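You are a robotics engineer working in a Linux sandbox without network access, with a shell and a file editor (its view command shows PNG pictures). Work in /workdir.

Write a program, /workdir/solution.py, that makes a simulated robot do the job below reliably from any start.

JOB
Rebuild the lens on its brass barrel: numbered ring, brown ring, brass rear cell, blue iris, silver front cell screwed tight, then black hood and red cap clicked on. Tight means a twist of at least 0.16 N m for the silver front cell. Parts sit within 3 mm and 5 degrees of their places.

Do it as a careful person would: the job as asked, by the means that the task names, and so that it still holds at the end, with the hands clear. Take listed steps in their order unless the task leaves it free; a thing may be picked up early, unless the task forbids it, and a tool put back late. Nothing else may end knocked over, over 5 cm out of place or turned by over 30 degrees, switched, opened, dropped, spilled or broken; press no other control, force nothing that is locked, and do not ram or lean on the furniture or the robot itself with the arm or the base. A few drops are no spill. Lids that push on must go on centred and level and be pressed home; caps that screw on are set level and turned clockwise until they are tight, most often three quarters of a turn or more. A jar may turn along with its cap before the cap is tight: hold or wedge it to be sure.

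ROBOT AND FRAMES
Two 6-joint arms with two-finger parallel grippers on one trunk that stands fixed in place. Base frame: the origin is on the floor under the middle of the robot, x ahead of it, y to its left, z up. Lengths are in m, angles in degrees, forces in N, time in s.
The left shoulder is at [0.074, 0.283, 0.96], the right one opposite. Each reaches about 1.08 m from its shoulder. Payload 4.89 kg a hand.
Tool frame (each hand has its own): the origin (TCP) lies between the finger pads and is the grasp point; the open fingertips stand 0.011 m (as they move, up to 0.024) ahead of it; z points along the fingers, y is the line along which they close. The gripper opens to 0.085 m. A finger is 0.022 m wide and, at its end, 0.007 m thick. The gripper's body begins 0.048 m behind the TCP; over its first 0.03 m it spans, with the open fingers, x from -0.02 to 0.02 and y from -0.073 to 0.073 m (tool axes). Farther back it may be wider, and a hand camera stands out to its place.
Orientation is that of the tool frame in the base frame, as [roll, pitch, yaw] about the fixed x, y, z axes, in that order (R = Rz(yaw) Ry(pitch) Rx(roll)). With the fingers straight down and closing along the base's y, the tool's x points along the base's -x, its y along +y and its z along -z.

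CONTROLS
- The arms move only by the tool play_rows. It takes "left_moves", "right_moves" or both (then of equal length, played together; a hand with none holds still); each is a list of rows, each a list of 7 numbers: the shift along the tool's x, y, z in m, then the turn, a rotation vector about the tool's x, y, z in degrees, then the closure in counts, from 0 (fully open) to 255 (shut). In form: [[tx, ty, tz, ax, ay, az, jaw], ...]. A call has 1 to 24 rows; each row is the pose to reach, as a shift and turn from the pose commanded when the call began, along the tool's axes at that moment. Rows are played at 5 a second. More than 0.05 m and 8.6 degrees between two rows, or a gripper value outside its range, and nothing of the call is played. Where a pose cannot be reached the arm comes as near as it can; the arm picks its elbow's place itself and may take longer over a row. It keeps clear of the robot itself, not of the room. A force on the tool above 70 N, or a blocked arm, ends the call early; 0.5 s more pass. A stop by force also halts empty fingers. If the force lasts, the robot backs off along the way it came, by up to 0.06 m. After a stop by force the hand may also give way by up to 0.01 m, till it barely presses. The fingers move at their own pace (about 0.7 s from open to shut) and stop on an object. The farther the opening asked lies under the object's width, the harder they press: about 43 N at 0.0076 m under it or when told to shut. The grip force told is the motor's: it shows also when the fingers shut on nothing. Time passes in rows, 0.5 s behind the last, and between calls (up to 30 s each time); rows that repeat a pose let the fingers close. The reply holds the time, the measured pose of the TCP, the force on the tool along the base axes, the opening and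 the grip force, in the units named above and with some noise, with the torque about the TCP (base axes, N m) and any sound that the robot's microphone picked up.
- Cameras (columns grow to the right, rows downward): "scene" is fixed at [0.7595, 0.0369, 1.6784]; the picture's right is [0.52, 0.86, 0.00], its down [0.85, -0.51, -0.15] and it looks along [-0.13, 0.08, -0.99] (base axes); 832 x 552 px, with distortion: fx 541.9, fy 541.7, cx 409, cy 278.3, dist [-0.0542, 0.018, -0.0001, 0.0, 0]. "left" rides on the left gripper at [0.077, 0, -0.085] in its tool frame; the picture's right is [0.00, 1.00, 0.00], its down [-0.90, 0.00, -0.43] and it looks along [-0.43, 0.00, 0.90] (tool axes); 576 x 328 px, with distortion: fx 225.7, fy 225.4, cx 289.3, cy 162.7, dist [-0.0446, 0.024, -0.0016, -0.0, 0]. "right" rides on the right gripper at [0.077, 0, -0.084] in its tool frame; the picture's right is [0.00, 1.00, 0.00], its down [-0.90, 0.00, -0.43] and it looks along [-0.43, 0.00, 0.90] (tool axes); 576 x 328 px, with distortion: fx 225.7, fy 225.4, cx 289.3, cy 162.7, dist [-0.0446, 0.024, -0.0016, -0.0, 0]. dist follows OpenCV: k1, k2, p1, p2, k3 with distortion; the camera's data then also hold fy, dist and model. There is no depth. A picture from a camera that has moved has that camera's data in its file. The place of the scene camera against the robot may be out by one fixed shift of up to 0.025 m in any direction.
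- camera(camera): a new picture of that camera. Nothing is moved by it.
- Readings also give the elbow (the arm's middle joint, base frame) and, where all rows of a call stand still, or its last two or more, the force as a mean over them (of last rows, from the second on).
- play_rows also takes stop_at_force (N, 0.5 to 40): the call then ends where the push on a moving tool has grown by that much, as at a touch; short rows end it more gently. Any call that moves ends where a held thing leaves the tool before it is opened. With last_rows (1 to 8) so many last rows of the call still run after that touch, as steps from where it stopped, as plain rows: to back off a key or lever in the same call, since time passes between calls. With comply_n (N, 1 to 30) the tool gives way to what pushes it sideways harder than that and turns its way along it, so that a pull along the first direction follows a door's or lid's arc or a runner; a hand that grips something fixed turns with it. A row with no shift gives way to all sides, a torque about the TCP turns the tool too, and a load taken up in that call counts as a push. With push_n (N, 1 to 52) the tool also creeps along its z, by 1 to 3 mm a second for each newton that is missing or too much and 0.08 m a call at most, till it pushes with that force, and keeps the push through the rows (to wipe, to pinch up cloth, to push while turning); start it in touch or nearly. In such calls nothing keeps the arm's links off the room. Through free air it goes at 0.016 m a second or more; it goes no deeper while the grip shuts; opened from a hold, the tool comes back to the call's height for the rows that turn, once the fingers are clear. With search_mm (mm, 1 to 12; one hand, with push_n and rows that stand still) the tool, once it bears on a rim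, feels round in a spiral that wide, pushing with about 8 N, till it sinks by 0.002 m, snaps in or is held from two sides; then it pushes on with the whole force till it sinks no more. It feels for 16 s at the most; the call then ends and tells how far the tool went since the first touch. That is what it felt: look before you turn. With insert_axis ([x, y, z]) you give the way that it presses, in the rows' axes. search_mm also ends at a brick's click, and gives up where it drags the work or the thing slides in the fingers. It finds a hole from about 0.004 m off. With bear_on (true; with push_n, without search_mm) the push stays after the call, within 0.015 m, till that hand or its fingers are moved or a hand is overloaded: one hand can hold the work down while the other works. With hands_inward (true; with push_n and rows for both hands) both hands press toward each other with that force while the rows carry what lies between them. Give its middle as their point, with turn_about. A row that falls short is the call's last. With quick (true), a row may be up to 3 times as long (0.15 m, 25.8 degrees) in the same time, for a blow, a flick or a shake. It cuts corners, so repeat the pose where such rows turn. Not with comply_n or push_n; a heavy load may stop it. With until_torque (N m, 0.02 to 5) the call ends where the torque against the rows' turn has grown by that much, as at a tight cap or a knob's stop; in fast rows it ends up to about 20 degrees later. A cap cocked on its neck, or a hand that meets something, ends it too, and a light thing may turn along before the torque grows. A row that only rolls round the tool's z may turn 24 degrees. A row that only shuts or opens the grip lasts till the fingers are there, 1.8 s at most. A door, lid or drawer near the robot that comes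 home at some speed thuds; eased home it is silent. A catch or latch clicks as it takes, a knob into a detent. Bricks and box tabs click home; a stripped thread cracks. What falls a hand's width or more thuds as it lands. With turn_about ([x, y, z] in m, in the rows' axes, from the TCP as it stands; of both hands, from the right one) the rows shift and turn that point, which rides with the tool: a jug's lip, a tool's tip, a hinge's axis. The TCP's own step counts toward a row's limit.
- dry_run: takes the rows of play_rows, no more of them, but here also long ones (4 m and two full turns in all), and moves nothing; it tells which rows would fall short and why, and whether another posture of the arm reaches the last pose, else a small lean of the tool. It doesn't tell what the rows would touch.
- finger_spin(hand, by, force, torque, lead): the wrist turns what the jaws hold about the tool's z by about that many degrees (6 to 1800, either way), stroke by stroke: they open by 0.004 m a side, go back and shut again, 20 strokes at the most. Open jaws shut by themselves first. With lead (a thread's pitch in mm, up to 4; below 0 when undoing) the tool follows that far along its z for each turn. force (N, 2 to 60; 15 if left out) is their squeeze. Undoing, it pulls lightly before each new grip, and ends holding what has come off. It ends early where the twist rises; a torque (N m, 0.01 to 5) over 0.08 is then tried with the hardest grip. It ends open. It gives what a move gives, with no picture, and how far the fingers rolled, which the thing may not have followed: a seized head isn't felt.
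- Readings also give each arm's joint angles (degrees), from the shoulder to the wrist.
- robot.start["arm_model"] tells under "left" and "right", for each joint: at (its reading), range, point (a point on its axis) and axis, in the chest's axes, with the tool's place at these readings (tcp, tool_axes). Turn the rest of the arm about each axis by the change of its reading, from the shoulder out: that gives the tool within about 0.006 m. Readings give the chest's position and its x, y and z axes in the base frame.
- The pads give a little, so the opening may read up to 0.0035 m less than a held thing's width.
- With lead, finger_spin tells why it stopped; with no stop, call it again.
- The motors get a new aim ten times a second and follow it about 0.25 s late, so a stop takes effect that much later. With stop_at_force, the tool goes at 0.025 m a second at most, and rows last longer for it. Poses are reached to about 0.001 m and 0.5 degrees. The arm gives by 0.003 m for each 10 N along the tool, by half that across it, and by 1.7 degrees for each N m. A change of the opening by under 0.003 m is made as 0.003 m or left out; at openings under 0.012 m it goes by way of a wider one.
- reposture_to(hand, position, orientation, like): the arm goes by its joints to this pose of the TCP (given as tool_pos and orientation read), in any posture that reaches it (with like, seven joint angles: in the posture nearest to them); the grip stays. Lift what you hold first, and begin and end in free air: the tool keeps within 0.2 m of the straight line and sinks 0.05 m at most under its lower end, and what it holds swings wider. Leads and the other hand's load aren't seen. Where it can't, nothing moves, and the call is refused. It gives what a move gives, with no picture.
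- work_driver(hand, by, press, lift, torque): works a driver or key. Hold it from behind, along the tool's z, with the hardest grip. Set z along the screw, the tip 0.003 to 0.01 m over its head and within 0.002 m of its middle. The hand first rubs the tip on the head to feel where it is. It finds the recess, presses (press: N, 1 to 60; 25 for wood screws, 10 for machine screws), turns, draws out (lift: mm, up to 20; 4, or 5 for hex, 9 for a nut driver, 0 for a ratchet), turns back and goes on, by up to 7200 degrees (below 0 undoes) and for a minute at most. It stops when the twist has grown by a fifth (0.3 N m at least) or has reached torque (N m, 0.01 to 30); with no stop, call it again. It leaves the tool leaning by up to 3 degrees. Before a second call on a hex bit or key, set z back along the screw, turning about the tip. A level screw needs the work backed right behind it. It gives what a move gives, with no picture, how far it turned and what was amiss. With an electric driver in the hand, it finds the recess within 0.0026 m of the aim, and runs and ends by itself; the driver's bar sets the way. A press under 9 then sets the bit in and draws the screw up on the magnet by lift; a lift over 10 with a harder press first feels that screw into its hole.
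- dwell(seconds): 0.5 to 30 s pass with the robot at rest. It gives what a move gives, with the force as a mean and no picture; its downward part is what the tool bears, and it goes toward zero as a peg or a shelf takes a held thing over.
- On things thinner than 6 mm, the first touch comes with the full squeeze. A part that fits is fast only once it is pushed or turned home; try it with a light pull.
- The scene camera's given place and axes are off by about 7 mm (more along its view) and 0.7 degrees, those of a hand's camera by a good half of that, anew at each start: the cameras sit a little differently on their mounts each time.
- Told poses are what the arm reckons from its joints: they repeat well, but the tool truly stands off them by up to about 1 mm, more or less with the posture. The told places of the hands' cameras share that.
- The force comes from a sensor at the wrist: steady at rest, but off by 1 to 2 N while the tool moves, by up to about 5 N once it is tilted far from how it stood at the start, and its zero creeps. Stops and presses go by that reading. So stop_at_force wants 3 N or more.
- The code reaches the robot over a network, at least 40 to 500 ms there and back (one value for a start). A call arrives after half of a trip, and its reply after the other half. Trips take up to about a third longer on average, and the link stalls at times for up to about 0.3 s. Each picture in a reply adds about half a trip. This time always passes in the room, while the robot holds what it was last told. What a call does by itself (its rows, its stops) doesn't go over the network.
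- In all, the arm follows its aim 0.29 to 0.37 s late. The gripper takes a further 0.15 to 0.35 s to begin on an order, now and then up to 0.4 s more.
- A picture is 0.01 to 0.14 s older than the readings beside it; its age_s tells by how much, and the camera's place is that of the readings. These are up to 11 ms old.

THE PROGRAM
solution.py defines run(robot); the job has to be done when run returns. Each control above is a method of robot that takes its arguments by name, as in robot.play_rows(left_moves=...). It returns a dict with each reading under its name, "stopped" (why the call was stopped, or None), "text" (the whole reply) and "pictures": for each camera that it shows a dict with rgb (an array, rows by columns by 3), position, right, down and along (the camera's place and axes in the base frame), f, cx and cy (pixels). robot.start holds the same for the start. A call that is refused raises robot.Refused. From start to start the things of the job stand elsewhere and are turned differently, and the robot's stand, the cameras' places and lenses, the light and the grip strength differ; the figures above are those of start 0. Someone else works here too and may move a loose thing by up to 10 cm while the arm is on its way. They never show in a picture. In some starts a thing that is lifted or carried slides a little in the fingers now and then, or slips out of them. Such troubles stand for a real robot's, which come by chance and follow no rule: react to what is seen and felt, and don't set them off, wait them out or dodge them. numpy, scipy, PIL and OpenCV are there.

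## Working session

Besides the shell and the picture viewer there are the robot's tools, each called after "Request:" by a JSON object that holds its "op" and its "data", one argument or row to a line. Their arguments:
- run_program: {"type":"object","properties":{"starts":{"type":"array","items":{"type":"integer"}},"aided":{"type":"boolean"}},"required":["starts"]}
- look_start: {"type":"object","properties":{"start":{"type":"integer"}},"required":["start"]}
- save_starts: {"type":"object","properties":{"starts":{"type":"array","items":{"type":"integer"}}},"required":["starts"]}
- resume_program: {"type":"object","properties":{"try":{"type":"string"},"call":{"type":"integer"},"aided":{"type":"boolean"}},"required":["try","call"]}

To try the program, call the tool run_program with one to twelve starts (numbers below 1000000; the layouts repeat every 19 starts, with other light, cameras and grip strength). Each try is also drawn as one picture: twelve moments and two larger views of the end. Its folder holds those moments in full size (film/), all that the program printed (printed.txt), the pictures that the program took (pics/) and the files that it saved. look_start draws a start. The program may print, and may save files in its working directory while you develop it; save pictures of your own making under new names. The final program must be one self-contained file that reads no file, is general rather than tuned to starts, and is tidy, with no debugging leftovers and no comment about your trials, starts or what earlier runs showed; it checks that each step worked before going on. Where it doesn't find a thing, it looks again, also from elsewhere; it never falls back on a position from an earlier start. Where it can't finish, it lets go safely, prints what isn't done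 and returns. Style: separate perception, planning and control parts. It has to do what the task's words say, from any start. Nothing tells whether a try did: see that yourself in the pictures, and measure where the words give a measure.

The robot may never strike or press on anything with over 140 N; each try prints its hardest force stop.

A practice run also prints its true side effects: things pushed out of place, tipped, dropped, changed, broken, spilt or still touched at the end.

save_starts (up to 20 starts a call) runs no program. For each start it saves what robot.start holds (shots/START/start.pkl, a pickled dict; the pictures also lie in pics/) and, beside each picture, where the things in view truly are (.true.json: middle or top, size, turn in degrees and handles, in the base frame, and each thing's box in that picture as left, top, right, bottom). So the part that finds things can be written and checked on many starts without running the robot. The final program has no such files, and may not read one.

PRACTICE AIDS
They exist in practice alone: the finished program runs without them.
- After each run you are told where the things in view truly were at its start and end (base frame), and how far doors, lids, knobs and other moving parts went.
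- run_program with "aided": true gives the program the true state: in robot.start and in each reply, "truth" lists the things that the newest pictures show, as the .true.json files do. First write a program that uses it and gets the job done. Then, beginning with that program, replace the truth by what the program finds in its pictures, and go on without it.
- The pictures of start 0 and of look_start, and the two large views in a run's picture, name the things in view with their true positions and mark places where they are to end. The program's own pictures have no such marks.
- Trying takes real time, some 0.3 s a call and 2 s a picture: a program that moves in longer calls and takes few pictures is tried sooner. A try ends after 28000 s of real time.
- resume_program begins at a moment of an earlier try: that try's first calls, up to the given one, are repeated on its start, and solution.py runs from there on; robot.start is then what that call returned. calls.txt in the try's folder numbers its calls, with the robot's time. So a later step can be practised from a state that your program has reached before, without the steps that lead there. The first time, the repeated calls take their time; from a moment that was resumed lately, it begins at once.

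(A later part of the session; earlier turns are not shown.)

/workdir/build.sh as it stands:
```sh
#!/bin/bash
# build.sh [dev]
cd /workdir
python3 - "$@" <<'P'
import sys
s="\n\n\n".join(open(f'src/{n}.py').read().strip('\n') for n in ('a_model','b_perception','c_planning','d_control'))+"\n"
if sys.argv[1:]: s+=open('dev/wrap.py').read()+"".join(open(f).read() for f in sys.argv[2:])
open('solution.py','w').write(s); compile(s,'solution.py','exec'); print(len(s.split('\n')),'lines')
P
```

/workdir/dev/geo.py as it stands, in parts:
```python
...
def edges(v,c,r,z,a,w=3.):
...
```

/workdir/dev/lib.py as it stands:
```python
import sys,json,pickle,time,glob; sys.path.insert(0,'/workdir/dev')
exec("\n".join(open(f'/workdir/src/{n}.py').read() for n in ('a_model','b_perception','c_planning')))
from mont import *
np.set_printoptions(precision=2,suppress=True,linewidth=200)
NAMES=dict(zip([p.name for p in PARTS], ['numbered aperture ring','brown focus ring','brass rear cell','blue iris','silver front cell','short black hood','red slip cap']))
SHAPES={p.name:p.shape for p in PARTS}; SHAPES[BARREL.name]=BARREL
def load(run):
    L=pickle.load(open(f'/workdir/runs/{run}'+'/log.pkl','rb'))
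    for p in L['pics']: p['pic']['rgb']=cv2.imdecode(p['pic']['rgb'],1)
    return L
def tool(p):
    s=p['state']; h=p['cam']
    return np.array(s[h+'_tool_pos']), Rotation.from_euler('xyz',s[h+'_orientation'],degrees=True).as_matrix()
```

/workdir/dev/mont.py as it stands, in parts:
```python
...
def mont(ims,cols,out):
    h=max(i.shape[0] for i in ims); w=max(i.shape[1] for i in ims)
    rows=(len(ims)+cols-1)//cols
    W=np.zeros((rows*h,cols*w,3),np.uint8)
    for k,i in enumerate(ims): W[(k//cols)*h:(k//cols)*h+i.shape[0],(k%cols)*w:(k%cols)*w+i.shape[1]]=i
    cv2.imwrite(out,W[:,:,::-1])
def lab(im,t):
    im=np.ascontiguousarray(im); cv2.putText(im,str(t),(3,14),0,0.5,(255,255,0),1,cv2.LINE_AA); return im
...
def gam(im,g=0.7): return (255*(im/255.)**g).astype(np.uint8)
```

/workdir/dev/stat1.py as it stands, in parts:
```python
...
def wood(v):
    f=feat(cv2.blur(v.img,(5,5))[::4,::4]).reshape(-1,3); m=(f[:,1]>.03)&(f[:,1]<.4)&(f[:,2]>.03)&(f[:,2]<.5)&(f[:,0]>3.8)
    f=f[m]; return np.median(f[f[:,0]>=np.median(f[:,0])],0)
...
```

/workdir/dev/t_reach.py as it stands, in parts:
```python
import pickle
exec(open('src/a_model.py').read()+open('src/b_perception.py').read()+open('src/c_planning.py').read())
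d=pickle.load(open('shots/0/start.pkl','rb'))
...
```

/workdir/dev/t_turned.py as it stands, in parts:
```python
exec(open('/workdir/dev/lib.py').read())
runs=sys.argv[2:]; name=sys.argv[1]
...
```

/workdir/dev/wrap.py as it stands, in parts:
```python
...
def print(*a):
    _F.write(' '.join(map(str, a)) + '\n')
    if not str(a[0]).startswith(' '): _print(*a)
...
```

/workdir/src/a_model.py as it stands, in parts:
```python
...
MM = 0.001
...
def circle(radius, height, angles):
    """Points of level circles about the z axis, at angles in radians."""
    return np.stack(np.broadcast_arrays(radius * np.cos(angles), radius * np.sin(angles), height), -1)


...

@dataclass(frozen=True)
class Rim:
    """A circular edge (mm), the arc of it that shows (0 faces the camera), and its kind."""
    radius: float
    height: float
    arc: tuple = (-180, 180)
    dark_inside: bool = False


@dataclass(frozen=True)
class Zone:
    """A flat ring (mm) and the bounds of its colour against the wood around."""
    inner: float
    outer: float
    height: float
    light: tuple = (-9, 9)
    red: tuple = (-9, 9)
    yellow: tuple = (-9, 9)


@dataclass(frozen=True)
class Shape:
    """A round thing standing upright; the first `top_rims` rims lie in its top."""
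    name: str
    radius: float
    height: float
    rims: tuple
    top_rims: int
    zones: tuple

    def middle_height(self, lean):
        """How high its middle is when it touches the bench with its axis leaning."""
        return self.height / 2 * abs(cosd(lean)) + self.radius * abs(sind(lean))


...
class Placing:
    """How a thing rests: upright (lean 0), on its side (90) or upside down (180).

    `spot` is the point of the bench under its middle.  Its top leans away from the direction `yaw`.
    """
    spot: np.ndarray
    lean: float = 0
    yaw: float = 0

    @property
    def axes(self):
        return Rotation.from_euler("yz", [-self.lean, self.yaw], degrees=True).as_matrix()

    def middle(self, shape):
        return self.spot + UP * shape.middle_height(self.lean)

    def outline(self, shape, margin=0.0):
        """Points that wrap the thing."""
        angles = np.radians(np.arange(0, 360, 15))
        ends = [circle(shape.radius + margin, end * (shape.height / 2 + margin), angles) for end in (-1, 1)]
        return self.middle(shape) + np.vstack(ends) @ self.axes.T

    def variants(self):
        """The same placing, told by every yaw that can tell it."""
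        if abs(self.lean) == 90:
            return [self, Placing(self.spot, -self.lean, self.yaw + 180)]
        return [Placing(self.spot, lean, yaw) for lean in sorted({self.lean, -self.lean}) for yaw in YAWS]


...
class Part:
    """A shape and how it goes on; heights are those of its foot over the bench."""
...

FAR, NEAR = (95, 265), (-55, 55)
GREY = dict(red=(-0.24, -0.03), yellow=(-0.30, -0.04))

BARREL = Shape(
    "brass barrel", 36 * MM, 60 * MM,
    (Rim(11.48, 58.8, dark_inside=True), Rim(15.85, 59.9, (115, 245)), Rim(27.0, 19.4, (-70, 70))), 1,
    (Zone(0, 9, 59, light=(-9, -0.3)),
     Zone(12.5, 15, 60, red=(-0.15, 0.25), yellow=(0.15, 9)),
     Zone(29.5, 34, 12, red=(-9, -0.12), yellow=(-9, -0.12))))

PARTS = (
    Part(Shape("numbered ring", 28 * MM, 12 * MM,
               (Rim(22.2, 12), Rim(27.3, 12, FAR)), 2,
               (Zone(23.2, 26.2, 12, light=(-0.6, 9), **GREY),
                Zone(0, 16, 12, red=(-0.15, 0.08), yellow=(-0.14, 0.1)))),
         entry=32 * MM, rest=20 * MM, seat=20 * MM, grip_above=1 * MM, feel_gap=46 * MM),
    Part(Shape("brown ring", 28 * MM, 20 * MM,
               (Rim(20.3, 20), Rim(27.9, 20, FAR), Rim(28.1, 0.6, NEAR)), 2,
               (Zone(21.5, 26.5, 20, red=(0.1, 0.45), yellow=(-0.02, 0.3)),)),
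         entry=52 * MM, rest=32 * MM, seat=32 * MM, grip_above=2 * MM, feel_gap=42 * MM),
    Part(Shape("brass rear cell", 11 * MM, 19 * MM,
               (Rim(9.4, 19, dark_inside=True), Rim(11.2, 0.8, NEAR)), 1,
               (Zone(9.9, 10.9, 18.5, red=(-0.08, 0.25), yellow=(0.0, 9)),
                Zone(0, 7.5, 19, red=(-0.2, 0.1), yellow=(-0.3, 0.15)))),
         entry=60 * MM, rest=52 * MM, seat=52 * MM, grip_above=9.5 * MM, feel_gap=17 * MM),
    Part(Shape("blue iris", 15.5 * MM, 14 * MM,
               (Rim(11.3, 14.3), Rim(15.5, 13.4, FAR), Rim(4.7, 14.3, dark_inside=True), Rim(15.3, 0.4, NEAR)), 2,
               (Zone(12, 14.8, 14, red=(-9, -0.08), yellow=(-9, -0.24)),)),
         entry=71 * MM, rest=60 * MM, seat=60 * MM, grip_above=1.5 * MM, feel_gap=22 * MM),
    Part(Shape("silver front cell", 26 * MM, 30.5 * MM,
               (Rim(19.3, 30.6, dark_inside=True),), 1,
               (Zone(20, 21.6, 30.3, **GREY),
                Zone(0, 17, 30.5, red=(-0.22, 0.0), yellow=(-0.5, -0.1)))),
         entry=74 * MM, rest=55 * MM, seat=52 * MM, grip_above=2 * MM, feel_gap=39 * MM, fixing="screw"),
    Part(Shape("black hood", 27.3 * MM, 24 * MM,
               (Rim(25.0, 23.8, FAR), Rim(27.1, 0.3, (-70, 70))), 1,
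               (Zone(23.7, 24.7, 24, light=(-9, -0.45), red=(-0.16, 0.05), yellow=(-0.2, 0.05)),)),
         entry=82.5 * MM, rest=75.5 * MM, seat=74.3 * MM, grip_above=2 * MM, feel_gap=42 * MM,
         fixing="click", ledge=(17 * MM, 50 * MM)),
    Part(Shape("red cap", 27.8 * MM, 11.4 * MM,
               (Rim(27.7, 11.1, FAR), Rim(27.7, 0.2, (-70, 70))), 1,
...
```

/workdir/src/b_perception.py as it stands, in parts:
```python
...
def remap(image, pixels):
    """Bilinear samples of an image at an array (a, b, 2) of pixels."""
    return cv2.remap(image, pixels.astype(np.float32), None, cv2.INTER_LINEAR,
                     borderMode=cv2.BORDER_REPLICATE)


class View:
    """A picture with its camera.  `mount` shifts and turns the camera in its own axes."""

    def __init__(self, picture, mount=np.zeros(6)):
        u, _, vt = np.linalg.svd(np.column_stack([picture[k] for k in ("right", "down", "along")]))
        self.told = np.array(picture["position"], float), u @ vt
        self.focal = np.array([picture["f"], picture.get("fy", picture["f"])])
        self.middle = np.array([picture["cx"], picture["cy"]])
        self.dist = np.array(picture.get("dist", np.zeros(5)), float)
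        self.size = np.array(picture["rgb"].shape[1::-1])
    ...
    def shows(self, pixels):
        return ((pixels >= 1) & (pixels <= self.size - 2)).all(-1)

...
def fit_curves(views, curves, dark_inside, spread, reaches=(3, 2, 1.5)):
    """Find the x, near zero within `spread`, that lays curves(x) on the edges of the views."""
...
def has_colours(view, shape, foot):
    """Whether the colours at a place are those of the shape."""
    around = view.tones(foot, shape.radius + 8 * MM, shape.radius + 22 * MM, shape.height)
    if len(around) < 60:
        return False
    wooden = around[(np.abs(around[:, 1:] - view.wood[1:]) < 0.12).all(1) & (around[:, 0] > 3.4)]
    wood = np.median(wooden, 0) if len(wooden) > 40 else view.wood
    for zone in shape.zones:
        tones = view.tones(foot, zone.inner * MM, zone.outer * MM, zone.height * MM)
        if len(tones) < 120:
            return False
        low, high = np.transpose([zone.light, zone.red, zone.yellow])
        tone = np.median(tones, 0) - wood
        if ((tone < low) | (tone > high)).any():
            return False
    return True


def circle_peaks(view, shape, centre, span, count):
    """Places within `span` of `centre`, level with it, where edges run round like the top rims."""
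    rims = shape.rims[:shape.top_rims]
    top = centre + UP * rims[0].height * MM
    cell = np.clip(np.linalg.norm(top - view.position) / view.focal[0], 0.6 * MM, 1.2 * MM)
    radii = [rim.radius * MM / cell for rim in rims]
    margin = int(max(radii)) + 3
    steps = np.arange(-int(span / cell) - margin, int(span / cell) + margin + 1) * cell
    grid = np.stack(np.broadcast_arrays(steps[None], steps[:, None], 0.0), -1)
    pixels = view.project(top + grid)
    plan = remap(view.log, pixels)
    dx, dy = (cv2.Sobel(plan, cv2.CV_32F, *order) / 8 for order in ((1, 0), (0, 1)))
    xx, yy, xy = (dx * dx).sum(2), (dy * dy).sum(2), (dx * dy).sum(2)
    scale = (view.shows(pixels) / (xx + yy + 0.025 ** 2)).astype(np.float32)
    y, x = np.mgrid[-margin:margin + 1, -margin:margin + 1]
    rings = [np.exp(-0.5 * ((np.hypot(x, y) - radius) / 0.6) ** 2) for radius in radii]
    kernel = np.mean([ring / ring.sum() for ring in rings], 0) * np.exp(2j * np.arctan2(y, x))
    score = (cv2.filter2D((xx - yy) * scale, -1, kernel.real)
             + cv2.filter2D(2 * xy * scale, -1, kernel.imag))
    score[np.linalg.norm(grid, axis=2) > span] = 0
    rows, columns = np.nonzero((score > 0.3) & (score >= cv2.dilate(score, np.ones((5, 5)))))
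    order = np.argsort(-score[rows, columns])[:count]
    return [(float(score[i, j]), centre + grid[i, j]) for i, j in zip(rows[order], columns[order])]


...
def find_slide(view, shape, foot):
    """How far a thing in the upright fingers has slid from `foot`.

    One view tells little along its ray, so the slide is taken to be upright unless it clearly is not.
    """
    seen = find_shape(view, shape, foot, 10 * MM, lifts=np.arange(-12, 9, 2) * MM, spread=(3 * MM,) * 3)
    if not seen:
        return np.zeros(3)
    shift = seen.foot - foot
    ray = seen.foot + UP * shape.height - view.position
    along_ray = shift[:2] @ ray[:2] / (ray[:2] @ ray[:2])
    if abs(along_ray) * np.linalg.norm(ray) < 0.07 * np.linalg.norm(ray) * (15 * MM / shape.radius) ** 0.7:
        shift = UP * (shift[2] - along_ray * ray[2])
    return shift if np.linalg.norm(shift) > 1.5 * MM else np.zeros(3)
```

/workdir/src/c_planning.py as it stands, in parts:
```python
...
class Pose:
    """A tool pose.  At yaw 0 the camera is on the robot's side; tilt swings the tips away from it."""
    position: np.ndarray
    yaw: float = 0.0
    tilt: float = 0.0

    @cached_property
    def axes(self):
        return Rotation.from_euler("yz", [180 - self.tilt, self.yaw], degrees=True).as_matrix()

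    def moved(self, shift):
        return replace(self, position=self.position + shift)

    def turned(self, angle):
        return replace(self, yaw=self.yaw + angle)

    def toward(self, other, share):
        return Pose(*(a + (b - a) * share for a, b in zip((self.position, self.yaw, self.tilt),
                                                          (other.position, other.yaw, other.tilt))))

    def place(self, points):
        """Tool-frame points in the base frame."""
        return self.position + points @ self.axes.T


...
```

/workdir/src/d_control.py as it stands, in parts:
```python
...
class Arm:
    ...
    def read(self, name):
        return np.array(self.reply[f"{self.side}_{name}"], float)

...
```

```bash
cd /workdir && python3 - <<'E'
import re
s=open('src/a_model.py').read()
s=s.replace('''@dataclass(frozen=True)
class Zone:
    """A flat ring (mm) and the bounds of its colour against the wood around."""
    inner: float
    outer: float
    height: float
    light: tuple = (-9, 9)
    red: tuple = (-9, 9)
    yellow: tuple = (-9, 9)
''','''@dataclass(frozen=True)
class Colour:
    """Bounds of a tone against that of the wood."""
    light: tuple = (-9, 9)
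    red: tuple = (-9, 9)
    yellow: tuple = (-9, 9)

    def fits(self, tones):
        low, high = np.transpose([self.light, self.red, self.yellow])
        return ((tones >= low) & (tones <= high)).all(-1)


@dataclass(frozen=True)
class Zone:
    """A flat ring (mm) and its colour."""
    inner: float
    outer: float
    height: float
    colour: Colour
''')
s=s.replace('''    """A round thing standing upright; the first `top_rims` rims lie in its top."""
    name: str
    radius: float
    height: float
    rims: tuple
    top_rims: int
    zones: tuple
''','''    """A round thing.

    Rims and zones tell how it looks when upright; the first `top_rims` rims lie in its top.
    For any other way of resting there are its section (corners as radius and height in mm,
    from below round the outside to the top), its colour, and the radius of the window
    in its top that has another colour.
    """
    name: str
    radius: float
    height: float
    rims: tuple
    top_rims: int
    zones: tuple
    section: tuple = ()
    colour: Colour = Colour()
    window: float = 0
''')
i=s.index('FAR, NEAR')
s=s[:i]+'''FAR, NEAR = (95, 265), (-55, 55)
SILVER = Colour(light=(-0.6, 9), red=(-0.24, -0.03), yellow=(-0.30, -0.04))

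BARREL = Shape(
    "brass barrel", 36 * MM, 60 * MM,
    (Rim(11.48, 58.8, dark_inside=True), Rim(15.85, 59.9, (115, 245)), Rim(27.0, 19.4, (-70, 70))), 1,
    (Zone(0, 9, 59, Colour(light=(-9, -0.3))),
     Zone(12.5, 15, 60, Colour(red=(-0.15, 0.25), yellow=(0.15, 9))),
     Zone(29.5, 34, 12, Colour(red=(-9, -0.12), yellow=(-9, -0.12)))))

NUMBERED_RING = Shape(
    "numbered ring", 28 * MM, 12 * MM,
    (Rim(22.2, 12), Rim(27.3, 12, FAR)), 2,
    (Zone(23.2, 26.2, 12, SILVER), Zone(0, 16, 12, Colour(red=(-0.15, 0.08), yellow=(-0.14, 0.1)))),
    ((22.2, 0), (27.5, 0), (27.5, 12), (22.2, 12), (22.2, 0)), SILVER)

BROWN_RING = Shape(
    "brown ring", 28 * MM, 20 * MM,
    (Rim(20.3, 20), Rim(27.9, 20, FAR), Rim(28.1, 0.6, NEAR)), 2,
    (Zone(21.5, 26.5, 20, Colour(red=(0.1, 0.45), yellow=(-0.02, 0.3))),),
    ((20.3, 0), (28, 0), (28, 20), (20.3, 20), (20.3, 0)), Colour(red=(0.1, 0.5), yellow=(-0.08, 0.35)))

REAR_CELL = Shape(
    "brass rear cell", 11 * MM, 19 * MM,
    (Rim(9.4, 19, dark_inside=True), Rim(11.2, 0.8, NEAR)), 1,
    (Zone(9.9, 10.9, 18.5, Colour(red=(-0.08, 0.25), yellow=(0.0, 9))),
     Zone(0, 7.5, 19, Colour(red=(-0.2, 0.1), yellow=(-0.3, 0.15)))),
    ((0, 0), (11, 0), (11, 18.5), (9.4, 19), (0, 19)), Colour(red=(-0.2, 0.25), yellow=(0.2, 9)), 9.4)

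IRIS = Shape(
    "blue iris", 15.5 * MM, 14 * MM,
    (Rim(11.3, 14.3), Rim(15.5, 13.4, FAR), Rim(4.7, 14.3, dark_inside=True), Rim(15.3, 0.4, NEAR)), 2,
    (Zone(12, 14.8, 14, Colour(red=(-9, -0.08), yellow=(-9, -0.24))),),
    ((0, 11.5), (11.5, 11.5), (11.5, 0), (15.5, 0), (15.5, 14), (11.3, 14), (4.7, 14), (0, 14)),
    Colour(red=(-9, -0.15), yellow=(-9, -0.3)), 11.3)

FRONT_CELL = Shape(
    "silver front cell", 26 * MM, 30.5 * MM,
    (Rim(19.3, 30.6, dark_inside=True),), 1,
    (Zone(20, 21.6, 30.3, replace(SILVER, light=(-9, 9))), Zone(0, 17, 30.5, Colour(red=(-0.22, 0.0), yellow=(-0.5, -0.1)))),
    ((0, 23), (16.5, 23), (16.5, 0), (26, 0), (26, 21), (22.5, 22), (22.5, 30.3), (19.3, 30.5), (0, 30.5)),
    SILVER, 19.3)

HOOD = Shape(
    "black hood", 27.3 * MM, 24 * MM,
    (Rim(25.0, 23.8, FAR), Rim(27.1, 0.3, (-70, 70))), 1,
    (Zone(23.7, 24.7, 24, Colour(light=(-9, -0.45), red=(-0.16, 0.05), yellow=(-0.2, 0.05))),),
    ((23, 0), (27.2, 0), (27.2, 17), (25, 17), (25, 24), (23, 24), (23, 0)),
    Colour(light=(-9, -0.45), red=(-0.25, 0.02), yellow=(-0.3, 0.02)))

CAP = Shape(
    "red cap", 27.8 * MM, 11.4 * MM,
    (Rim(27.7, 11.1, FAR), Rim(27.7, 0.2, (-70, 70))), 1,
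    (Zone(0, 25, 11.4, Colour(red=(0.2, 9), yellow=(-0.25, -0.02))),),
    ((0, 9.4), (25.2, 9.4), (25.2, 0), (27.7, 0), (27.7, 11.4), (0, 11.4)),
    Colour(red=(0.1, 9), yellow=(-0.3, 0.0)))

PARTS = (
    Part(NUMBERED_RING, entry=32 * MM, rest=20 * MM, seat=20 * MM, grip_above=1 * MM, feel_gap=46 * MM),
    Part(BROWN_RING, entry=52 * MM, rest=32 * MM, seat=32 * MM, grip_above=2 * MM, feel_gap=42 * MM),
    Part(REAR_CELL, entry=60 * MM, rest=52 * MM, seat=52 * MM, grip_above=9.5 * MM, feel_gap=17 * MM),
    Part(IRIS, entry=71 * MM, rest=60 * MM, seat=60 * MM, grip_above=1.5 * MM, feel_gap=22 * MM),
    Part(FRONT_CELL, entry=74 * MM, rest=55 * MM, seat=52 * MM, grip_above=2 * MM, feel_gap=39 * MM,
         fixing="screw"),
    Part(HOOD, entry=82.5 * MM, rest=75.5 * MM, seat=74.3 * MM, grip_above=2 * MM, feel_gap=42 * MM,
         fixing="click", ledge=(17 * MM, 50 * MM)),
    Part(CAP, entry=98.3 * MM, rest=92 * MM, seat=90.5 * MM, grip_above=1 * MM, feel_gap=42 * MM,
         fixing="click", ledge=(11.4 * MM, 0)),
)
'''
open('src/a_model.py','w').write(s)

s=open('src/b_perception.py').read()
s=s.replace('''        if len(tones) < 120:
            return False
        low, high = np.transpose([zone.light, zone.red, zone.yellow])
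        tone = np.median(tones, 0) - wood
        if ((tone < low) | (tone > high)).any():
            return False
''','''        if len(tones) < 120 or not zone.colour.fits(np.median(tones, 0) - wood):
            return False
''')
s=s.replace('''    if abs(along_ray) * np.linalg.norm(ray) < 0.07 * np.linalg.norm(ray) * (15 * MM / shape.radius) ** 0.7:
''','''    if abs(along_ray) < 1.2 * MM / shape.radius:
''')
s=s.replace('''    dx, dy = (cv2.Sobel(plan, cv2.CV_32F, *order) / 8 for order in ((1, 0), (0, 1)))
    xx, yy, xy = (dx * dx).sum(2), (dy * dy).sum(2), (dx * dy).sum(2)
    scale = (view.shows(pixels) / (xx + yy + 0.025 ** 2)).astype(np.float32)
''','''    edges = edge_field(remap(view.log, pixels)) * view.shows(pixels)
''').replace('''    plan = remap(view.log, pixels)
''','').replace('''    score = (cv2.filter2D((xx - yy) * scale, -1, kernel.real)
             + cv2.filter2D(2 * xy * scale, -1, kernel.imag))
''','''    score = cv2.filter2D(edges.real, -1, kernel.real) + cv2.filter2D(edges.imag, -1, kernel.imag)
''')
s=s.replace('''class View:
''','''def edge_field(image):
    """Per pixel a complex number: its size (0 to 1) tells an edge, its angle twice the edge's normal."""
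    dx, dy = (cv2.Sobel(image, cv2.CV_32F, *order) / 8 for order in ((1, 0), (0, 1)))
    return ((dx + 1j * dy) ** 2).sum(2) / ((dx * dx + dy * dy).sum(2) + 0.025 ** 2)


class View:
''')
open('src/b_perception.py','w').write(s)
E
cat > src/b2_fallen.py <<'E'
# ---------------------------------------------------------------------------
# Perception of a part that may rest in any way
# ---------------------------------------------------------------------------

GRAIN = 0.2 * MM
ANY_WAY = [(0, 0), (180, 0), *product((15, 30, 150, 165), range(0, 360, 20)), *product([90], range(0, 360, 8))]


@lru_cache(maxsize=None)
def section_mask(shape):
    """The inside of a shape's section, in rows (height) and columns (radius) of one grain."""
    mask = np.zeros((200, 200), np.uint8)
    cv2.fillPoly(mask, [np.round(np.array(shape.section) * MM / GRAIN + [0, 1]).astype(np.int32)], 1)
    return cv2.erode(mask, np.ones((3, 3), np.uint8)).astype(bool)


def unhidden(shape, points, eye):
    """Which points of a shape show from `eye`, all in the shape's own frame."""
    rays = (eye - points) / np.linalg.norm(eye - points, axis=1, keepdims=True)
    x, y, z = np.moveaxis(points[:, None] + rays[:, None] * np.arange(1, 2.2 * shape.radius / MM)[:, None] * MM, -1, 0)
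    rows, columns = (np.clip(np.round(value / GRAIN), 0, 199).astype(int) for value in (z + GRAIN, np.hypot(x, y)))
    return ~section_mask(shape)[rows, columns].any(1)


def shown_edges(shape, eye):
    """The corners and flanks that show from `eye`, as the two ends (2, n, 3) of short pieces."""
    angles = np.radians(np.arange(0, 361, 10))
    lines = [circle(radius * MM, height * MM, angles) for radius, height in dict.fromkeys(shape.section) if radius]
    for (radius, low), (upper_radius, high) in zip(shape.section, shape.section[1:]):
        if radius == upper_radius and high > low and radius * MM < np.hypot(*eye[:2]):
            flanks = np.arctan2(eye[1], eye[0]) + np.arccos(radius * MM / np.hypot(*eye[:2])) * np.array([-1, 1])
            lines += [circle(radius * MM, np.linspace(low, high, 8) * MM, flank) for flank in flanks]
    pieces = np.concatenate([[line[:-1], line[1:]] for line in lines], 1)
    return pieces[:, unhidden(shape, pieces[0], eye) & unhidden(shape, pieces[1], eye)]


def shown_faces(shape, eye):
    """Points on the faces that show from `eye`, and the area that each covers there (negative in the window)."""
    angles = np.radians(np.arange(0, 360, 15))
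    points, areas = [], []
    for start, end in zip(np.array(shape.section[:-1]) * MM, np.array(shape.section[1:]) * MM):
        (outward, upward), count = end - start, int(np.linalg.norm(end - start) / (5 * MM)) + 1
        for radius, height in np.linspace(start, end, 2 * count + 1)[1::2]:
            points.append(circle(radius, height, angles))
            facing = circle(upward, -outward, angles) @ eye / np.linalg.norm(eye)
            in_window = outward < 0 and height > shape.height - MM and radius < shape.window * MM
            areas.append(facing.clip(0) * radius * angles[1] / count * (-1 if in_window else 1))
    points, areas = np.concatenate(points), np.concatenate(areas)
    shown = unhidden(shape, points, eye) & (areas != 0)
    return points[shown], areas[shown]


class Evidence:
    """What a view says for and against a shape resting in some way."""

    def __init__(self, view, shape):
        self.view, self.shape = view, shape
        self.edges = edge_field(view.log)
        self.colour = cv2.GaussianBlur(shape.colour.fits(view.tone - view.wood).astype(np.float32), (0, 0), 0.7)

    def eye(self, placing):
        return (self.view.position - placing.foot(self.shape)) @ placing.axes

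    def project(self, placing, points):
        return self.view.project(placing.foot(self.shape) + points @ placing.axes.T)

    def scores(self, placing, shifts):
        """How well edges and colours agree with the placing, moved by each of `shifts`."""
        view, shape, middle = self.view, self.shape, placing.middle(self.shape)
        slides = (view.project(middle + shifts) - view.project(middle))[:, None]

        def sample(image, pixels):
            column, row = np.moveaxis(np.clip(np.round(pixels + slides), 0, view.size - 1).astype(int), -1, 0)
            return image[row, column]

        ends = self.project(placing, shown_edges(shape, self.eye(placing)))
        along = (ends[1] - ends[0]) @ [1, 1j]
        lengths = np.abs(along) * np.linalg.norm(self.eye(placing)) / view.focal[0] / (2 * np.pi * shape.radius)
        agreement = -(sample(self.edges, ends.mean(0)) * np.exp(-2j * np.angle(along))).real
        points, areas = shown_faces(shape, self.eye(placing))
        coloured = sample(self.colour, self.project(placing, points))
        return (agreement - 0.3) @ lengths + (coloured - 0.5) @ areas / (np.pi * shape.radius ** 2)


def refine_placing(evidence, placing):
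    """Lay the edges of a placing on those of the views."""
    pieces = [shown_edges(seen.shape, seen.eye(placing)) for seen in evidence]

    def moved(x):
        return Placing(placing.spot + [x[0], x[1], 0], placing.lean + x[2], placing.yaw + x[3])

    def curves(x):
        return [seen.project(moved(x), ends) for seen, ends in zip(evidence, pieces)]

    x, _ = fit_curves([seen.view for seen in evidence], curves, np.zeros(1, bool),
                      [2 * MM, 2 * MM, 5 * bool(placing.lean % 90), 5], reaches=(2, 1.5))
    return moved(x)


def find_placing(views, shape, spot, span, ways=ANY_WAY):
    """The placing within `span` of a spot, in one of the ways (lean, yaw), that suits the views best, and its score."""
    evidence = [Evidence(view, shape) for view in views]
    steps = np.arange(-span, span, 1.5 * MM)
    shifts = np.array([(x, y, 0) for x, y in product(steps, steps) if np.hypot(x, y) <= span])
    rough = []
    for lean, yaw in ways:
        scores = sum(seen.scores(Placing(spot, lean, yaw), shifts) for seen in evidence)
        rough.append((scores.max() - 0.1 * len(views) * bool(lean % 90), Placing(spot + shifts[scores.argmax()], lean, yaw)))
    fine = [refine_placing(evidence, placing) for _, placing in sorted(rough, key=lambda option: -option[0])[:8]]
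    rated = [(np.mean([seen.scores(placing, np.zeros((1, 3))) for seen in evidence]) - 0.1 * bool(placing.lean % 90), placing)
             for placing in fine]
    return sorted(rated, key=lambda option: -option[0])
E
python3 - <<'E'
s=open('/workdir/src/a_model.py').read()
s=s.replace('''    @property
    def axes(self):
        return Rotation.from_euler("yz", [-self.lean''','''    @cached_property
    def axes(self):
        return Rotation.from_euler("yz", [-self.lean''')
s=s.replace('''    def outline(self, shape, margin''','''    def foot(self, shape):
        return self.middle(shape) - self.axes[:, 2] * shape.height / 2

    def outline(self, shape, margin''')
open('/workdir/src/a_model.py','w').write(s)
for f in ('build.sh','dev/lib.py'):
    s=open('/workdir/'+f).read().replace("'b_perception',","'b_perception','b2_fallen',"); open('/workdir/'+f,'w').write(s)
E
cat > dev/t_fallen.py <<'E'
exec(open('/workdir/dev/lib.py').read())
def cases(runs):
    for run in runs:
        L=load(run); groups={}
        for i,p in enumerate(L['pics']):
            n=p.get('note')
            if n and p['cam']!='scene': groups.setdefault((n['part'],n['lean'],tuple(n['spot'])),[]).append((i,p))
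        for k,g in groups.items():
            n=g[0][1]['note']; t=[t for i,p in g for t in p['truth'] or [] if t['name']==NAMES[n['part']]]
            views=[]
            for i,p in g:
                pic=p['pic']; views.append(View(pic,n['mount']))
            yield run,g[0][0],n,(t[-1] if t else None),views,[p['pic']['rgb'] for i,p in g]
def draw(view,rgb,shape,pl,text='',size=200):
    cen=pl.middle(shape); c=view.project(cen); d=np.linalg.norm(view.position-cen); s=int(view.focal[0]*(shape.radius*1.4+0.008)/d)
    im=gam(cv2.resize(cv2.getRectSubPix(rgb,(2*s+1,2*s+1),tuple(map(float,c))),(size,size),interpolation=cv2.INTER_CUBIC)); im=np.ascontiguousarray(im)
    e=Evidence(view,shape); px=e.project(pl,shown_edges(shape,e.eye(pl)))[0]
    for q in (px-c)*size/(2*s+1)+size/2-0.5: cv2.circle(im,tuple(int(round(v)) for v in q),1,(0,255,0),-1)
    return lab(im,text)
if __name__=='__main__':
    ims=[]; rng=np.random.default_rng(0)
    for run,i,n,t,views,rgbs in cases(['014_start0','014_start4','014_start9','014_start25']):
        if sys.argv[1:] and sys.argv[1] not in n['part']: continue
        sh=SHAPES[n['part']]; spot=np.array([*(t['centre'][:2] if t else n['spot'][:2]),n['spot'][2]])
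        t0=time.time(); r=find_placing(views[:3],sh,spot+[*rng.uniform(-0.01,0.01,2),0],0.025)
        sc,pl=r[0]; want=Placing(spot,n['lean'],n['yaw'])
        ang=lambda a,b: np.degrees(np.arccos(np.clip(a.axes[:,2]@b.axes[:,2],-1,1)))
        other=[s for s,p in r if ang(p,pl)>40]
        print(f"{run[9:]:3}{i:3} {n['part']:18} l{n['lean']:4} -> {sc:.2f} lean {pl.lean:.0f} off {ang(pl,want):4.0f} d {(pl.spot-spot)[:2]*1e3} {'T' if t else ' '} other {other[0] if other else np.nan:.2f} {time.time()-t0:.1f}s")
        ims+=[draw(v,g,sh,pl,f'{run[9:]} {i} {sc:.2f}',160) for v,g in list(zip(views,rgbs))[:3]]
    mont(ims,12,'/tmp/m.png')
E
python3 dev/t_fallen.py
```

```text
0   23 blue iris          l  90 -> 0.23 lean 90 off   99 d [-21.26   0.1 ]   other 0.22 4.4s
0   33 black hood         l -90 -> 1.38 lean 90 off    1 d [0.47 0.85]   other 0.80 5.1s
0   39 black hood         l 180 -> 1.51 lean 0 off  180 d [-1.42  5.67]   other 1.31 5.2s
0   46 red cap            l -90 -> 0.85 lean 90 off    0 d [-1.33  4.83]   other 0.69 4.6s
0   52 red cap            l 180 -> 1.76 lean 180 off    0 d [0.32 3.34]   other nan 5.0s
4   17 numbered ring      l -90 -> 0.73 lean 90 off  180 d [0.14 0.86] T other 0.72 4.1s
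4   23 numbered ring      l 180 -> 1.39 lean 0 off  180 d [-0.76  1.  ] T other 1.36 4.1s
4   30 brown ring         l -90 -> 1.33 lean 90 off    0 d [-0.38  0.62] T other 1.31 4.7s
4   38 brass rear cell    l -90 -> 1.16 lean 90 off    1 d [0.54 1.17] T other 1.02 3.5s
4   46 blue iris          l -90 -> 0.92 lean 90 off    3 d [-0.06  0.16] T other 0.75 4.2s
4   54 silver front cell  l -90 -> 0.90 lean 90 off    1 d [0.18 1.11] T other 0.35 6.0s
4   66 black hood         l -90 -> 1.02 lean 90 off    1 d [-0.51  1.02] T other 0.81 5.0s
4   72 black hood         l 180 -> 2.02 lean 0 off  180 d [0.36 3.14] T other nan 5.0s
4   79 red cap            l -90 -> 0.78 lean 90 off  179 d [-0.04  0.36] T other 0.76 4.8s
4   85 red cap            l 180 -> 2.00 lean 180 off    0 d [0.06 1.64] T other nan 4.9s
9   19 brown ring         l -90 -> 0.85 lean 90 off    1 d [-0.5 -0. ] T other 0.84 4.7s
9   25 brown ring         l 180 -> 1.80 lean 0 off  180 d [-0.9   0.11] T other 1.69 4.9s
9   34 blue iris          l -90 -> 0.98 lean 90 off    0 d [-1.87 -0.02] T other 0.89 4.3s
9   40 blue iris          l 180 -> 1.57 lean 180 off    0 d [1.35 1.61]   other nan 4.3s
9   47 silver front cell  l -90 -> 0.83 lean 90 off    1 d [-0.17  5.04]   other 0.25 6.5s
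9   53 silver front cell  l 180 -> 1.29 lean 175 off    5 d [9.12 1.14]   other nan 6.0s
9   60 black hood         l  90 -> 1.05 lean 90 off    2 d [-0.04  1.62]   other 0.67 5.2s
9   66 black hood         l 180 -> 1.72 lean 0 off  180 d [-1.59 -8.36]   other nan 5.3s
9   73 red cap            l -90 -> 1.11 lean 90 off    1 d [-2.41 -6.61]   other 0.79 5.4s
9   79 red cap            l 180 -> 1.88 lean 180 off    0 d [-0.57  1.47]   other nan 5.2s
25  17 numbered ring      l -90 -> 0.90 lean 90 off  180 d [ 0.7  -0.14] T other 0.90 4.3s
25  25 brown ring         l -90 -> 1.34 lean 90 off    1 d [-0.14 -0.44] T other 1.33 5.0s
25  31 brown ring         l 180 -> 1.82 lean 0 off  180 d [-0.29  0.6 ] T other 1.68 4.8s
25  38 brass rear cell    l -90 -> 1.19 lean 90 off  179 d [ 0.1 -0.4] T other 1.16 3.5s
25  44 brass rear cell    l 180 -> 1.22 lean 180 off    0 d [-0.31 -0.68] T other 1.10 3.6s
25  51 blue iris          l -90 -> 1.08 lean 90 off    1 d [ 0.66 -0.7 ] T other 0.96 4.5s
25  57 blue iris          l 180 -> 1.68 lean 180 off    0 d [ 0.34 -1.1 ] T other nan 4.5s
25  64 silver front cell  l -90 -> 0.90 lean 90 off    1 d [ 0.46 -0.98] T other 0.45 6.5s
25  70 silver front cell  l 180 -> 1.40 lean 180 off    0 d [ 0.61 -0.72] T other nan 6.6s
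25  77 black hood         l -90 -> 1.34 lean 90 off    1 d [-0.16 -1.19] T other 0.86 5.2s
25  85 red cap            l  90 -> 0.93 lean 90 off  179 d [ 0.69 -1.23] T other 0.91 5.5s
25  91 red cap            l 180 -> 1.98 lean 180 off    0 d [-0.29 -0.12] T other nan 5.2s
```

View /tmp/m.png

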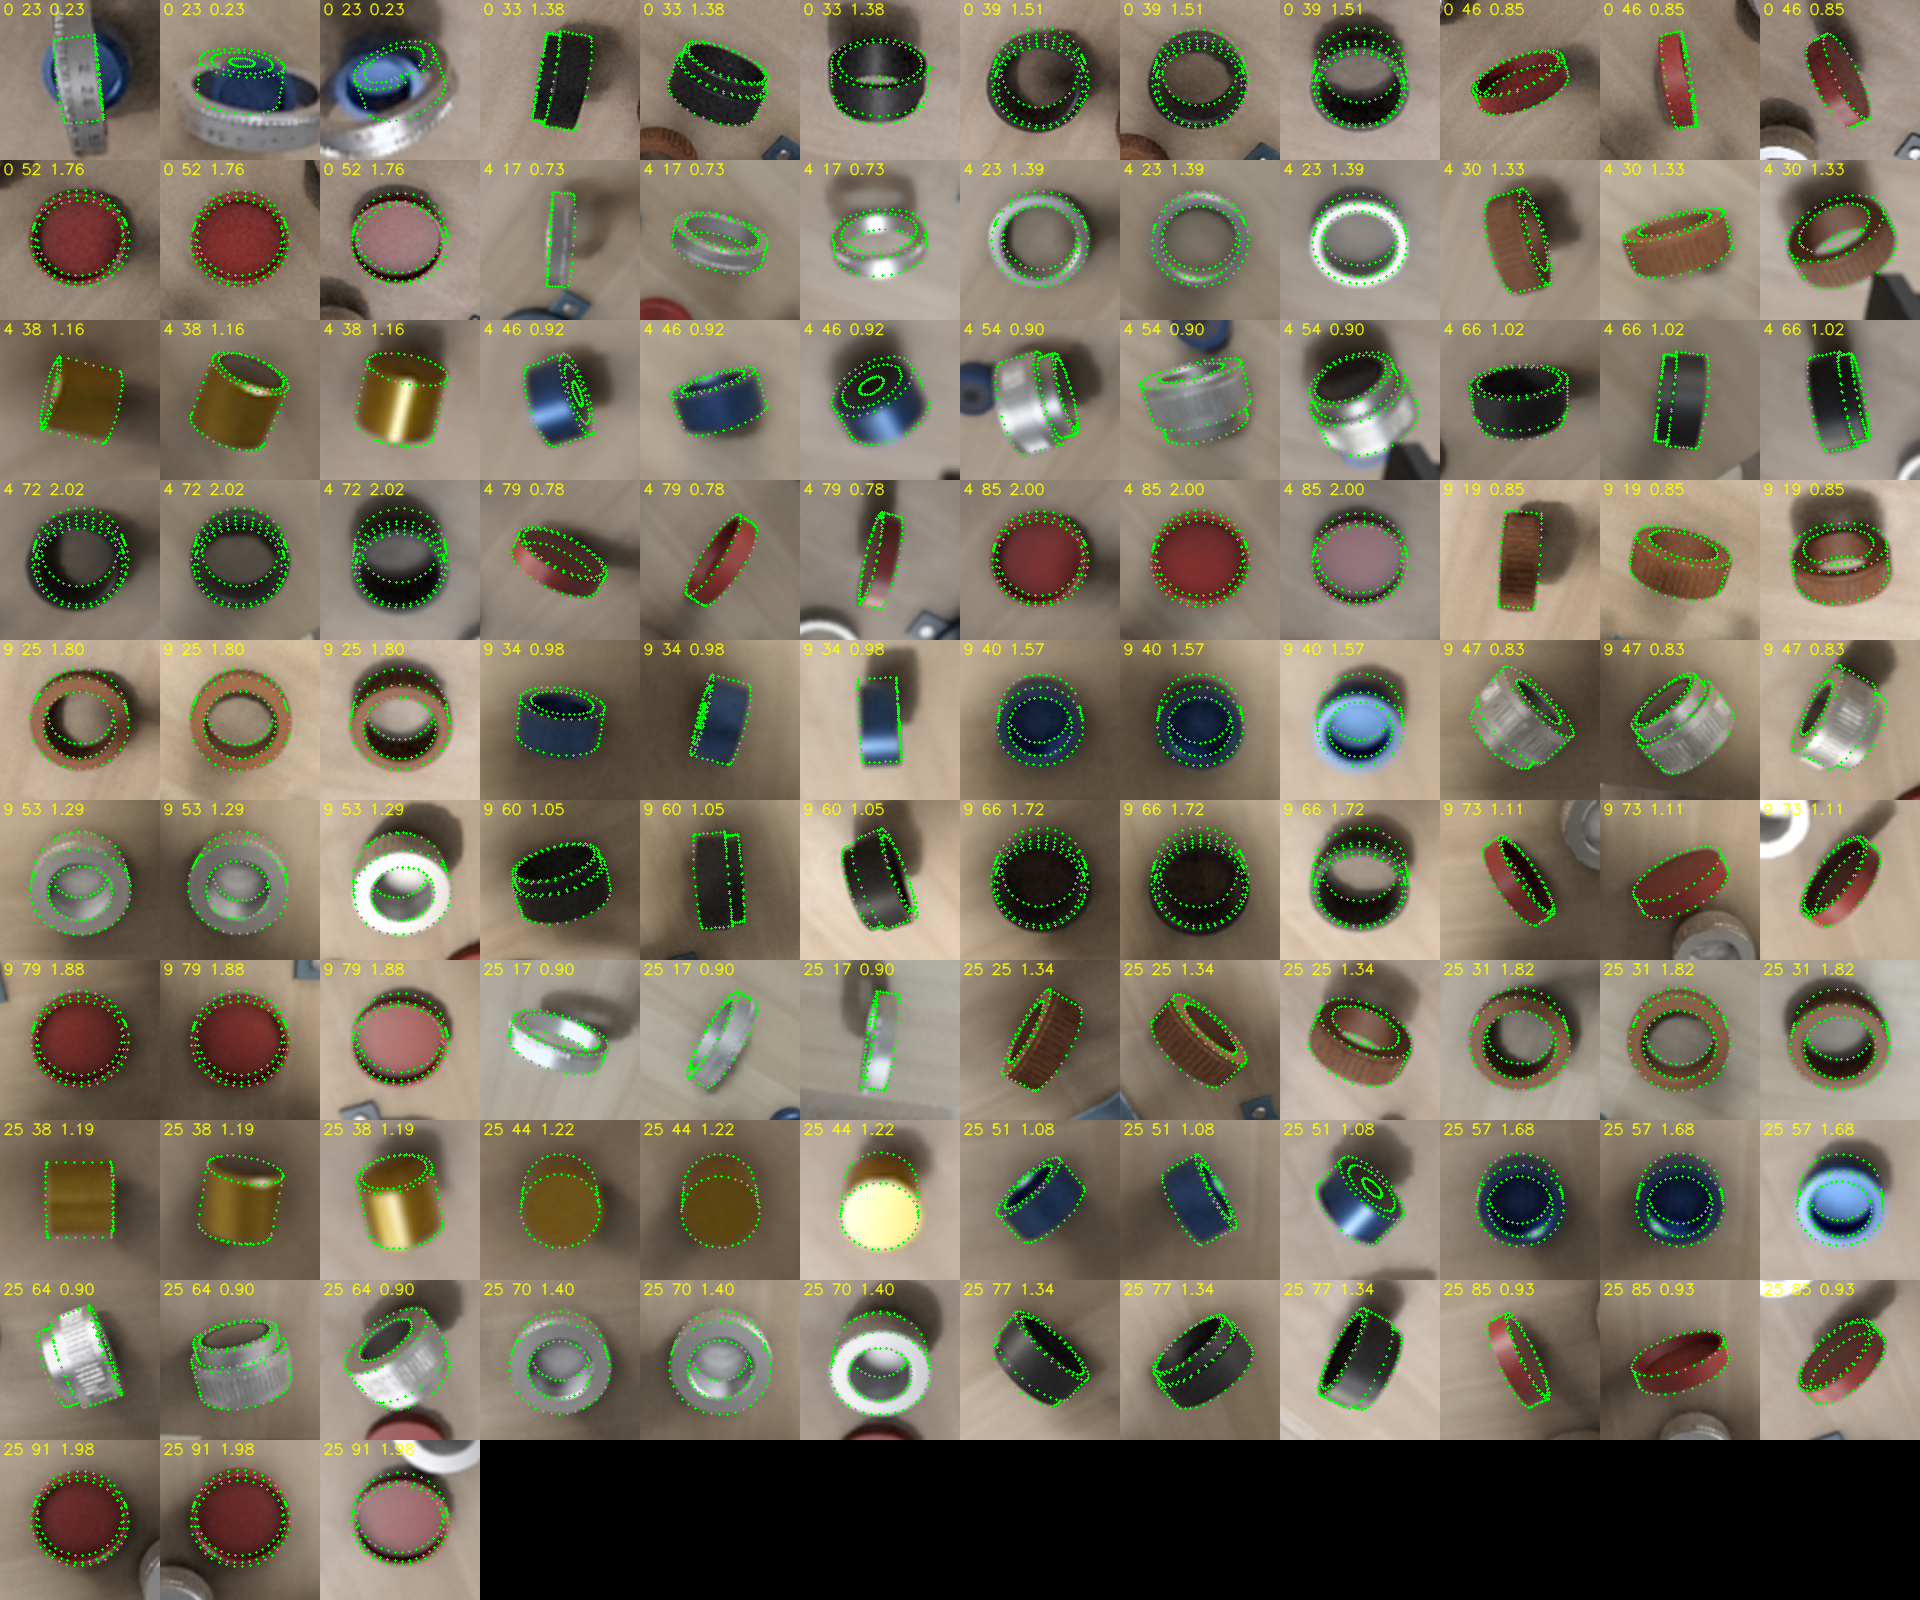

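```bash
cd /workdir && cat > dev/t_rate.py <<'E'
exec(open('/workdir/dev/t_fallen.py').read().split("if __name__")[0])
import os
if not os.path.exists('/tmp/cases.pkl'):
    out=[]
    for run,i,n,t,views,rgbs in cases(['014_start0','014_start4','014_start9','014_start25']):
        if (run,i)==('014_start0',23): continue
        sh=SHAPES[n['part']]; spot=np.array([*(t['centre'][:2] if t else n['spot'][:2]),n['spot'][2]])
        ways=[(n['lean'],n['yaw']+k) for k in (-8,0,8)] if abs(n['lean'])==90 else [(180,0)]
        pl=find_placing(views[:3],sh,spot,0.015,ways)[0][1]
        out.append((run,i,n['part'],pl.__dict__,[v.__dict__ for v in views],rgbs))
    pickle.dump(out,open('/tmp/cases.pkl','wb'))
C=[]
for run,i,name,pl,vs,rgbs in pickle.load(open('/tmp/cases.pkl','rb')):
    views=[]
    for d in vs: v=View.__new__(View); v.__dict__.update(d); views.append(v)
    C.append((run,i,SHAPES[name],Placing(pl['spot'],pl['lean'],pl['yaw']),views,rgbs))
def sharp(image,k=3,eps=0.025):
    dx, dy = (cv2.Sobel(image, cv2.CV_32F, *order) / 8 for order in ((1, 0), (0, 1)))
    return ((dx + 1j * dy) ** 2).sum(2) / (cv2.dilate((dx * dx + dy * dy).sum(2),np.ones((k,k))) + eps ** 2)
def rate(e,pl,F,tau,crowd,slack):
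    v,sh=e.view,e.shape
    ends=e.project(pl,shown_edges(sh,e.eye(pl))); along=(ends[1]-ends[0])@[1,1j]; mid=ends.mean(0)
    L=np.abs(along)
    if crowd:
        d=((mid[:,None]-mid[None])@[1,1j])*np.conj(along/L)[:,None]
        rho=(L[None]*np.exp(-0.5*(d.real/3)**2-0.5*(d.imag/crowd)**2)).sum(1)/(3*2.5066)
        L=L/np.maximum(rho,1)
    L=L*np.linalg.norm(e.eye(pl))/v.focal[0]/(2*np.pi*sh.radius)
    sl=np.array(list(product((-slack,0,slack),repeat=2)))[:,None]
    f=remap(F.real,mid+sl)+1j*remap(F.imag,mid+sl)
    ed=((-(f*np.exp(-2j*np.angle(along))).real-tau)@L).max()
    p,a=shown_faces(sh,e.eye(pl)); col=(remap(e.colour,e.project(pl,p)[None])[0]-0.5)@a/(np.pi*sh.radius**2)
    return ed,col
if __name__=='__main__':
  for run,i,sh,pl,views,rgbs in sorted(C,key=lambda c:(c[2].name,abs(c[3].lean))):
    if 'ring' in sh.name: continue
    ev=[Evidence(v,sh) for v in views[:3]]
    wrong=find_placing(views[:3],sh,pl.spot,0.006,[(pl.lean-180,pl.yaw)])[0][1]
    s=f"{run[9:]:3}{i:3} {sh.name:18}{pl.lean:4.0f} "
    for k,eps,tau,crowd,slack in ((1,.025,.3,1.5,0),(3,.025,.3,0,.6),(3,.025,.3,1.5,.6),(5,.025,.25,1.5,.6),(3,.012,.3,1.5,.6),(3,.012,.4,1.0,.6)):
        r=[np.mean([rate(e,p,sharp(e.view.log,k,eps),tau,crowd,slack) for e in ev],0) for p in (pl,wrong)]
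        s+=f"| {r[0][0]:.2f} {r[0][0]-r[1][0]:+.2f} "
    print(s,f"| col {r[0][1]:.2f} {r[0][1]-r[1][1]:+.2f}")
E
python3 dev/t_rate.py
```

```text
0   33 black hood         -90 | 0.66 +0.36 | 0.43 +0.32 | 0.26 +0.25 | 0.27 +0.24 | 0.26 +0.25 | 0.09 +0.26  | col 0.29 +0.02
4   66 black hood         -90 | 0.50 +0.21 | 0.27 +0.23 | 0.20 +0.21 | 0.20 +0.19 | 0.20 +0.21 | 0.06 +0.23  | col 0.28 +0.03
9   60 black hood          90 | 0.55 +0.22 | 0.29 +0.29 | 0.21 +0.17 | 0.21 +0.15 | 0.21 +0.17 | 0.05 +0.17  | col 0.29 +0.01
25  77 black hood         -90 | 0.68 +0.28 | 0.42 +0.33 | 0.27 +0.23 | 0.28 +0.20 | 0.27 +0.23 | 0.11 +0.27  | col 0.30 +0.02
0   39 black hood         180 | 0.99 +0.12 | 0.60 +0.46 | 0.55 +0.46 | 0.48 +0.45 | 0.55 +0.46 | 0.34 +0.53  | col 0.19 +0.06
4   72 black hood         180 | 1.21 +0.01 | 0.84 +0.27 | 0.75 +0.34 | 0.62 +0.29 | 0.76 +0.35 | 0.55 +0.36  | col 0.27 +0.04
9   66 black hood         180 | 1.09 +0.09 | 0.71 +0.34 | 0.61 +0.36 | 0.55 +0.34 | 0.61 +0.36 | 0.41 +0.41  | col 0.22 +0.07
4   46 blue iris          -90 | 0.57 +0.04 | 0.15 -0.00 | 0.14 +0.01 | 0.11 +0.01 | 0.14 +0.01 | -0.03 -0.00  | col 0.20 +0.14
9   34 blue iris          -90 | 0.45 -0.01 | 0.31 +0.01 | 0.20 +0.00 | 0.20 +0.00 | 0.20 +0.00 | 0.09 +0.01  | col 0.21 +0.05
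25  51 blue iris          -90 | 0.62 -0.01 | 0.24 +0.01 | 0.21 +0.01 | 0.16 -0.00 | 0.21 +0.01 | 0.07 +0.02  | col 0.25 +0.14
9   40 blue iris          180 | 1.06 -0.05 | 0.54 -0.03 | 0.49 -0.04 | 0.41 -0.05 | 0.49 -0.04 | 0.29 -0.01  | col 0.38 +0.49
25  57 blue iris          180 | 1.10 -0.00 | 0.66 +0.03 | 0.59 +0.01 | 0.49 +0.00 | 0.60 +0.01 | 0.40 +0.03  | col 0.43 +0.50
4   38 brass rear cell    -90 | 0.64 -0.01 | 0.32 +0.02 | 0.27 +0.01 | 0.24 +0.01 | 0.27 +0.01 | 0.11 +0.01  | col 0.37 +0.12
25  38 brass rear cell    -90 | 0.61 -0.01 | 0.35 +0.02 | 0.30 +0.03 | 0.29 +0.02 | 0.30 +0.03 | 0.16 +0.03  | col 0.38 -0.05
25  44 brass rear cell    180 | 0.77 -0.09 | 0.48 -0.07 | 0.44 +0.04 | 0.41 +0.04 | 0.45 +0.04 | 0.32 +0.04  | col 0.36 +0.51
0   46 red cap            -90 | 0.49 +0.04 | 0.26 +0.03 | 0.22 +0.02 | 0.22 +0.03 | 0.22 +0.02 | 0.10 +0.02  | col 0.14 +0.01
4   79 red cap            -90 | 0.56 +0.02 | 0.40 -0.00 | 0.33 +0.03 | 0.32 +0.03 | 0.33 +0.03 | 0.22 +0.04  | col 0.04 -0.00
9   73 red cap            -90 | 0.71 +0.13 | 0.45 +0.15 | 0.34 +0.07 | 0.32 +0.06 | 0.34 +0.07 | 0.22 +0.08  | col 0.12 +0.00
25  85 red cap             90 | 0.69 +0.07 | 0.40 +0.03 | 0.35 +0.05 | 0.33 +0.05 | 0.35 +0.05 | 0.23 +0.06  | col 0.08 -0.00
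0   52 red cap            180 | 0.96 +0.25 | 0.43 +0.10 | 0.32 +0.03 | 0.24 -0.01 | 0.32 +0.03 | 0.15 -0.03  | col 0.47 +0.01
4   85 red cap            180 | 1.12 +0.36 | 0.63 +0.12 | 0.46 +0.02 | 0.36 -0.04 | 0.47 +0.03 | 0.33 -0.00  | col 0.47 +0.01
9   79 red cap            180 | 1.07 +0.36 | 0.47 +0.08 | 0.34 +0.01 | 0.25 -0.01 | 0.35 +0.01 | 0.18 -0.04  | col 0.44 +0.00
25  91 red cap            180 | 1.09 +0.35 | 0.51 +0.10 | 0.38 +0.02 | 0.29 -0.01 | 0.38 +0.02 | 0.23 -0.03  | col 0.49 +0.01
4   54 silver front cell  -90 | 0.46 +0.55 | 0.15 +0.48 | 0.12 +0.41 | 0.11 +0.34 | 0.13 +0.42 | -0.10 +0.43  | col 0.27 +0.19
9   47 silver front cell  -90 | 0.54 +0.49 | 0.14 +0.37 | 0.12 +0.31 | 0.08 +0.26 | 0.12 +0.31 | -0.07 +0.36  | col 0.14 -0.04
25  64 silver front cell  -90 | 0.51 +0.48 | 0.13 +0.34 | 0.13 +0.34 | 0.15 +0.31 | 0.14 +0.34 | -0.06 +0.38  | col 0.25 +0.01
9   53 silver front cell  180 | 0.89 +0.37 | 0.53 +0.68 | 0.47 +0.60 | 0.47 +0.57 | 0.49 +0.60 | 0.28 +0.72  | col 0.25 +0.38
25  70 silver front cell  180 | 0.93 +0.44 | 0.52 +0.68 | 0.48 +0.61 | 0.46 +0.60 | 0.49 +0.60 | 0.28 +0.71  | col 0.35 +0.42
```

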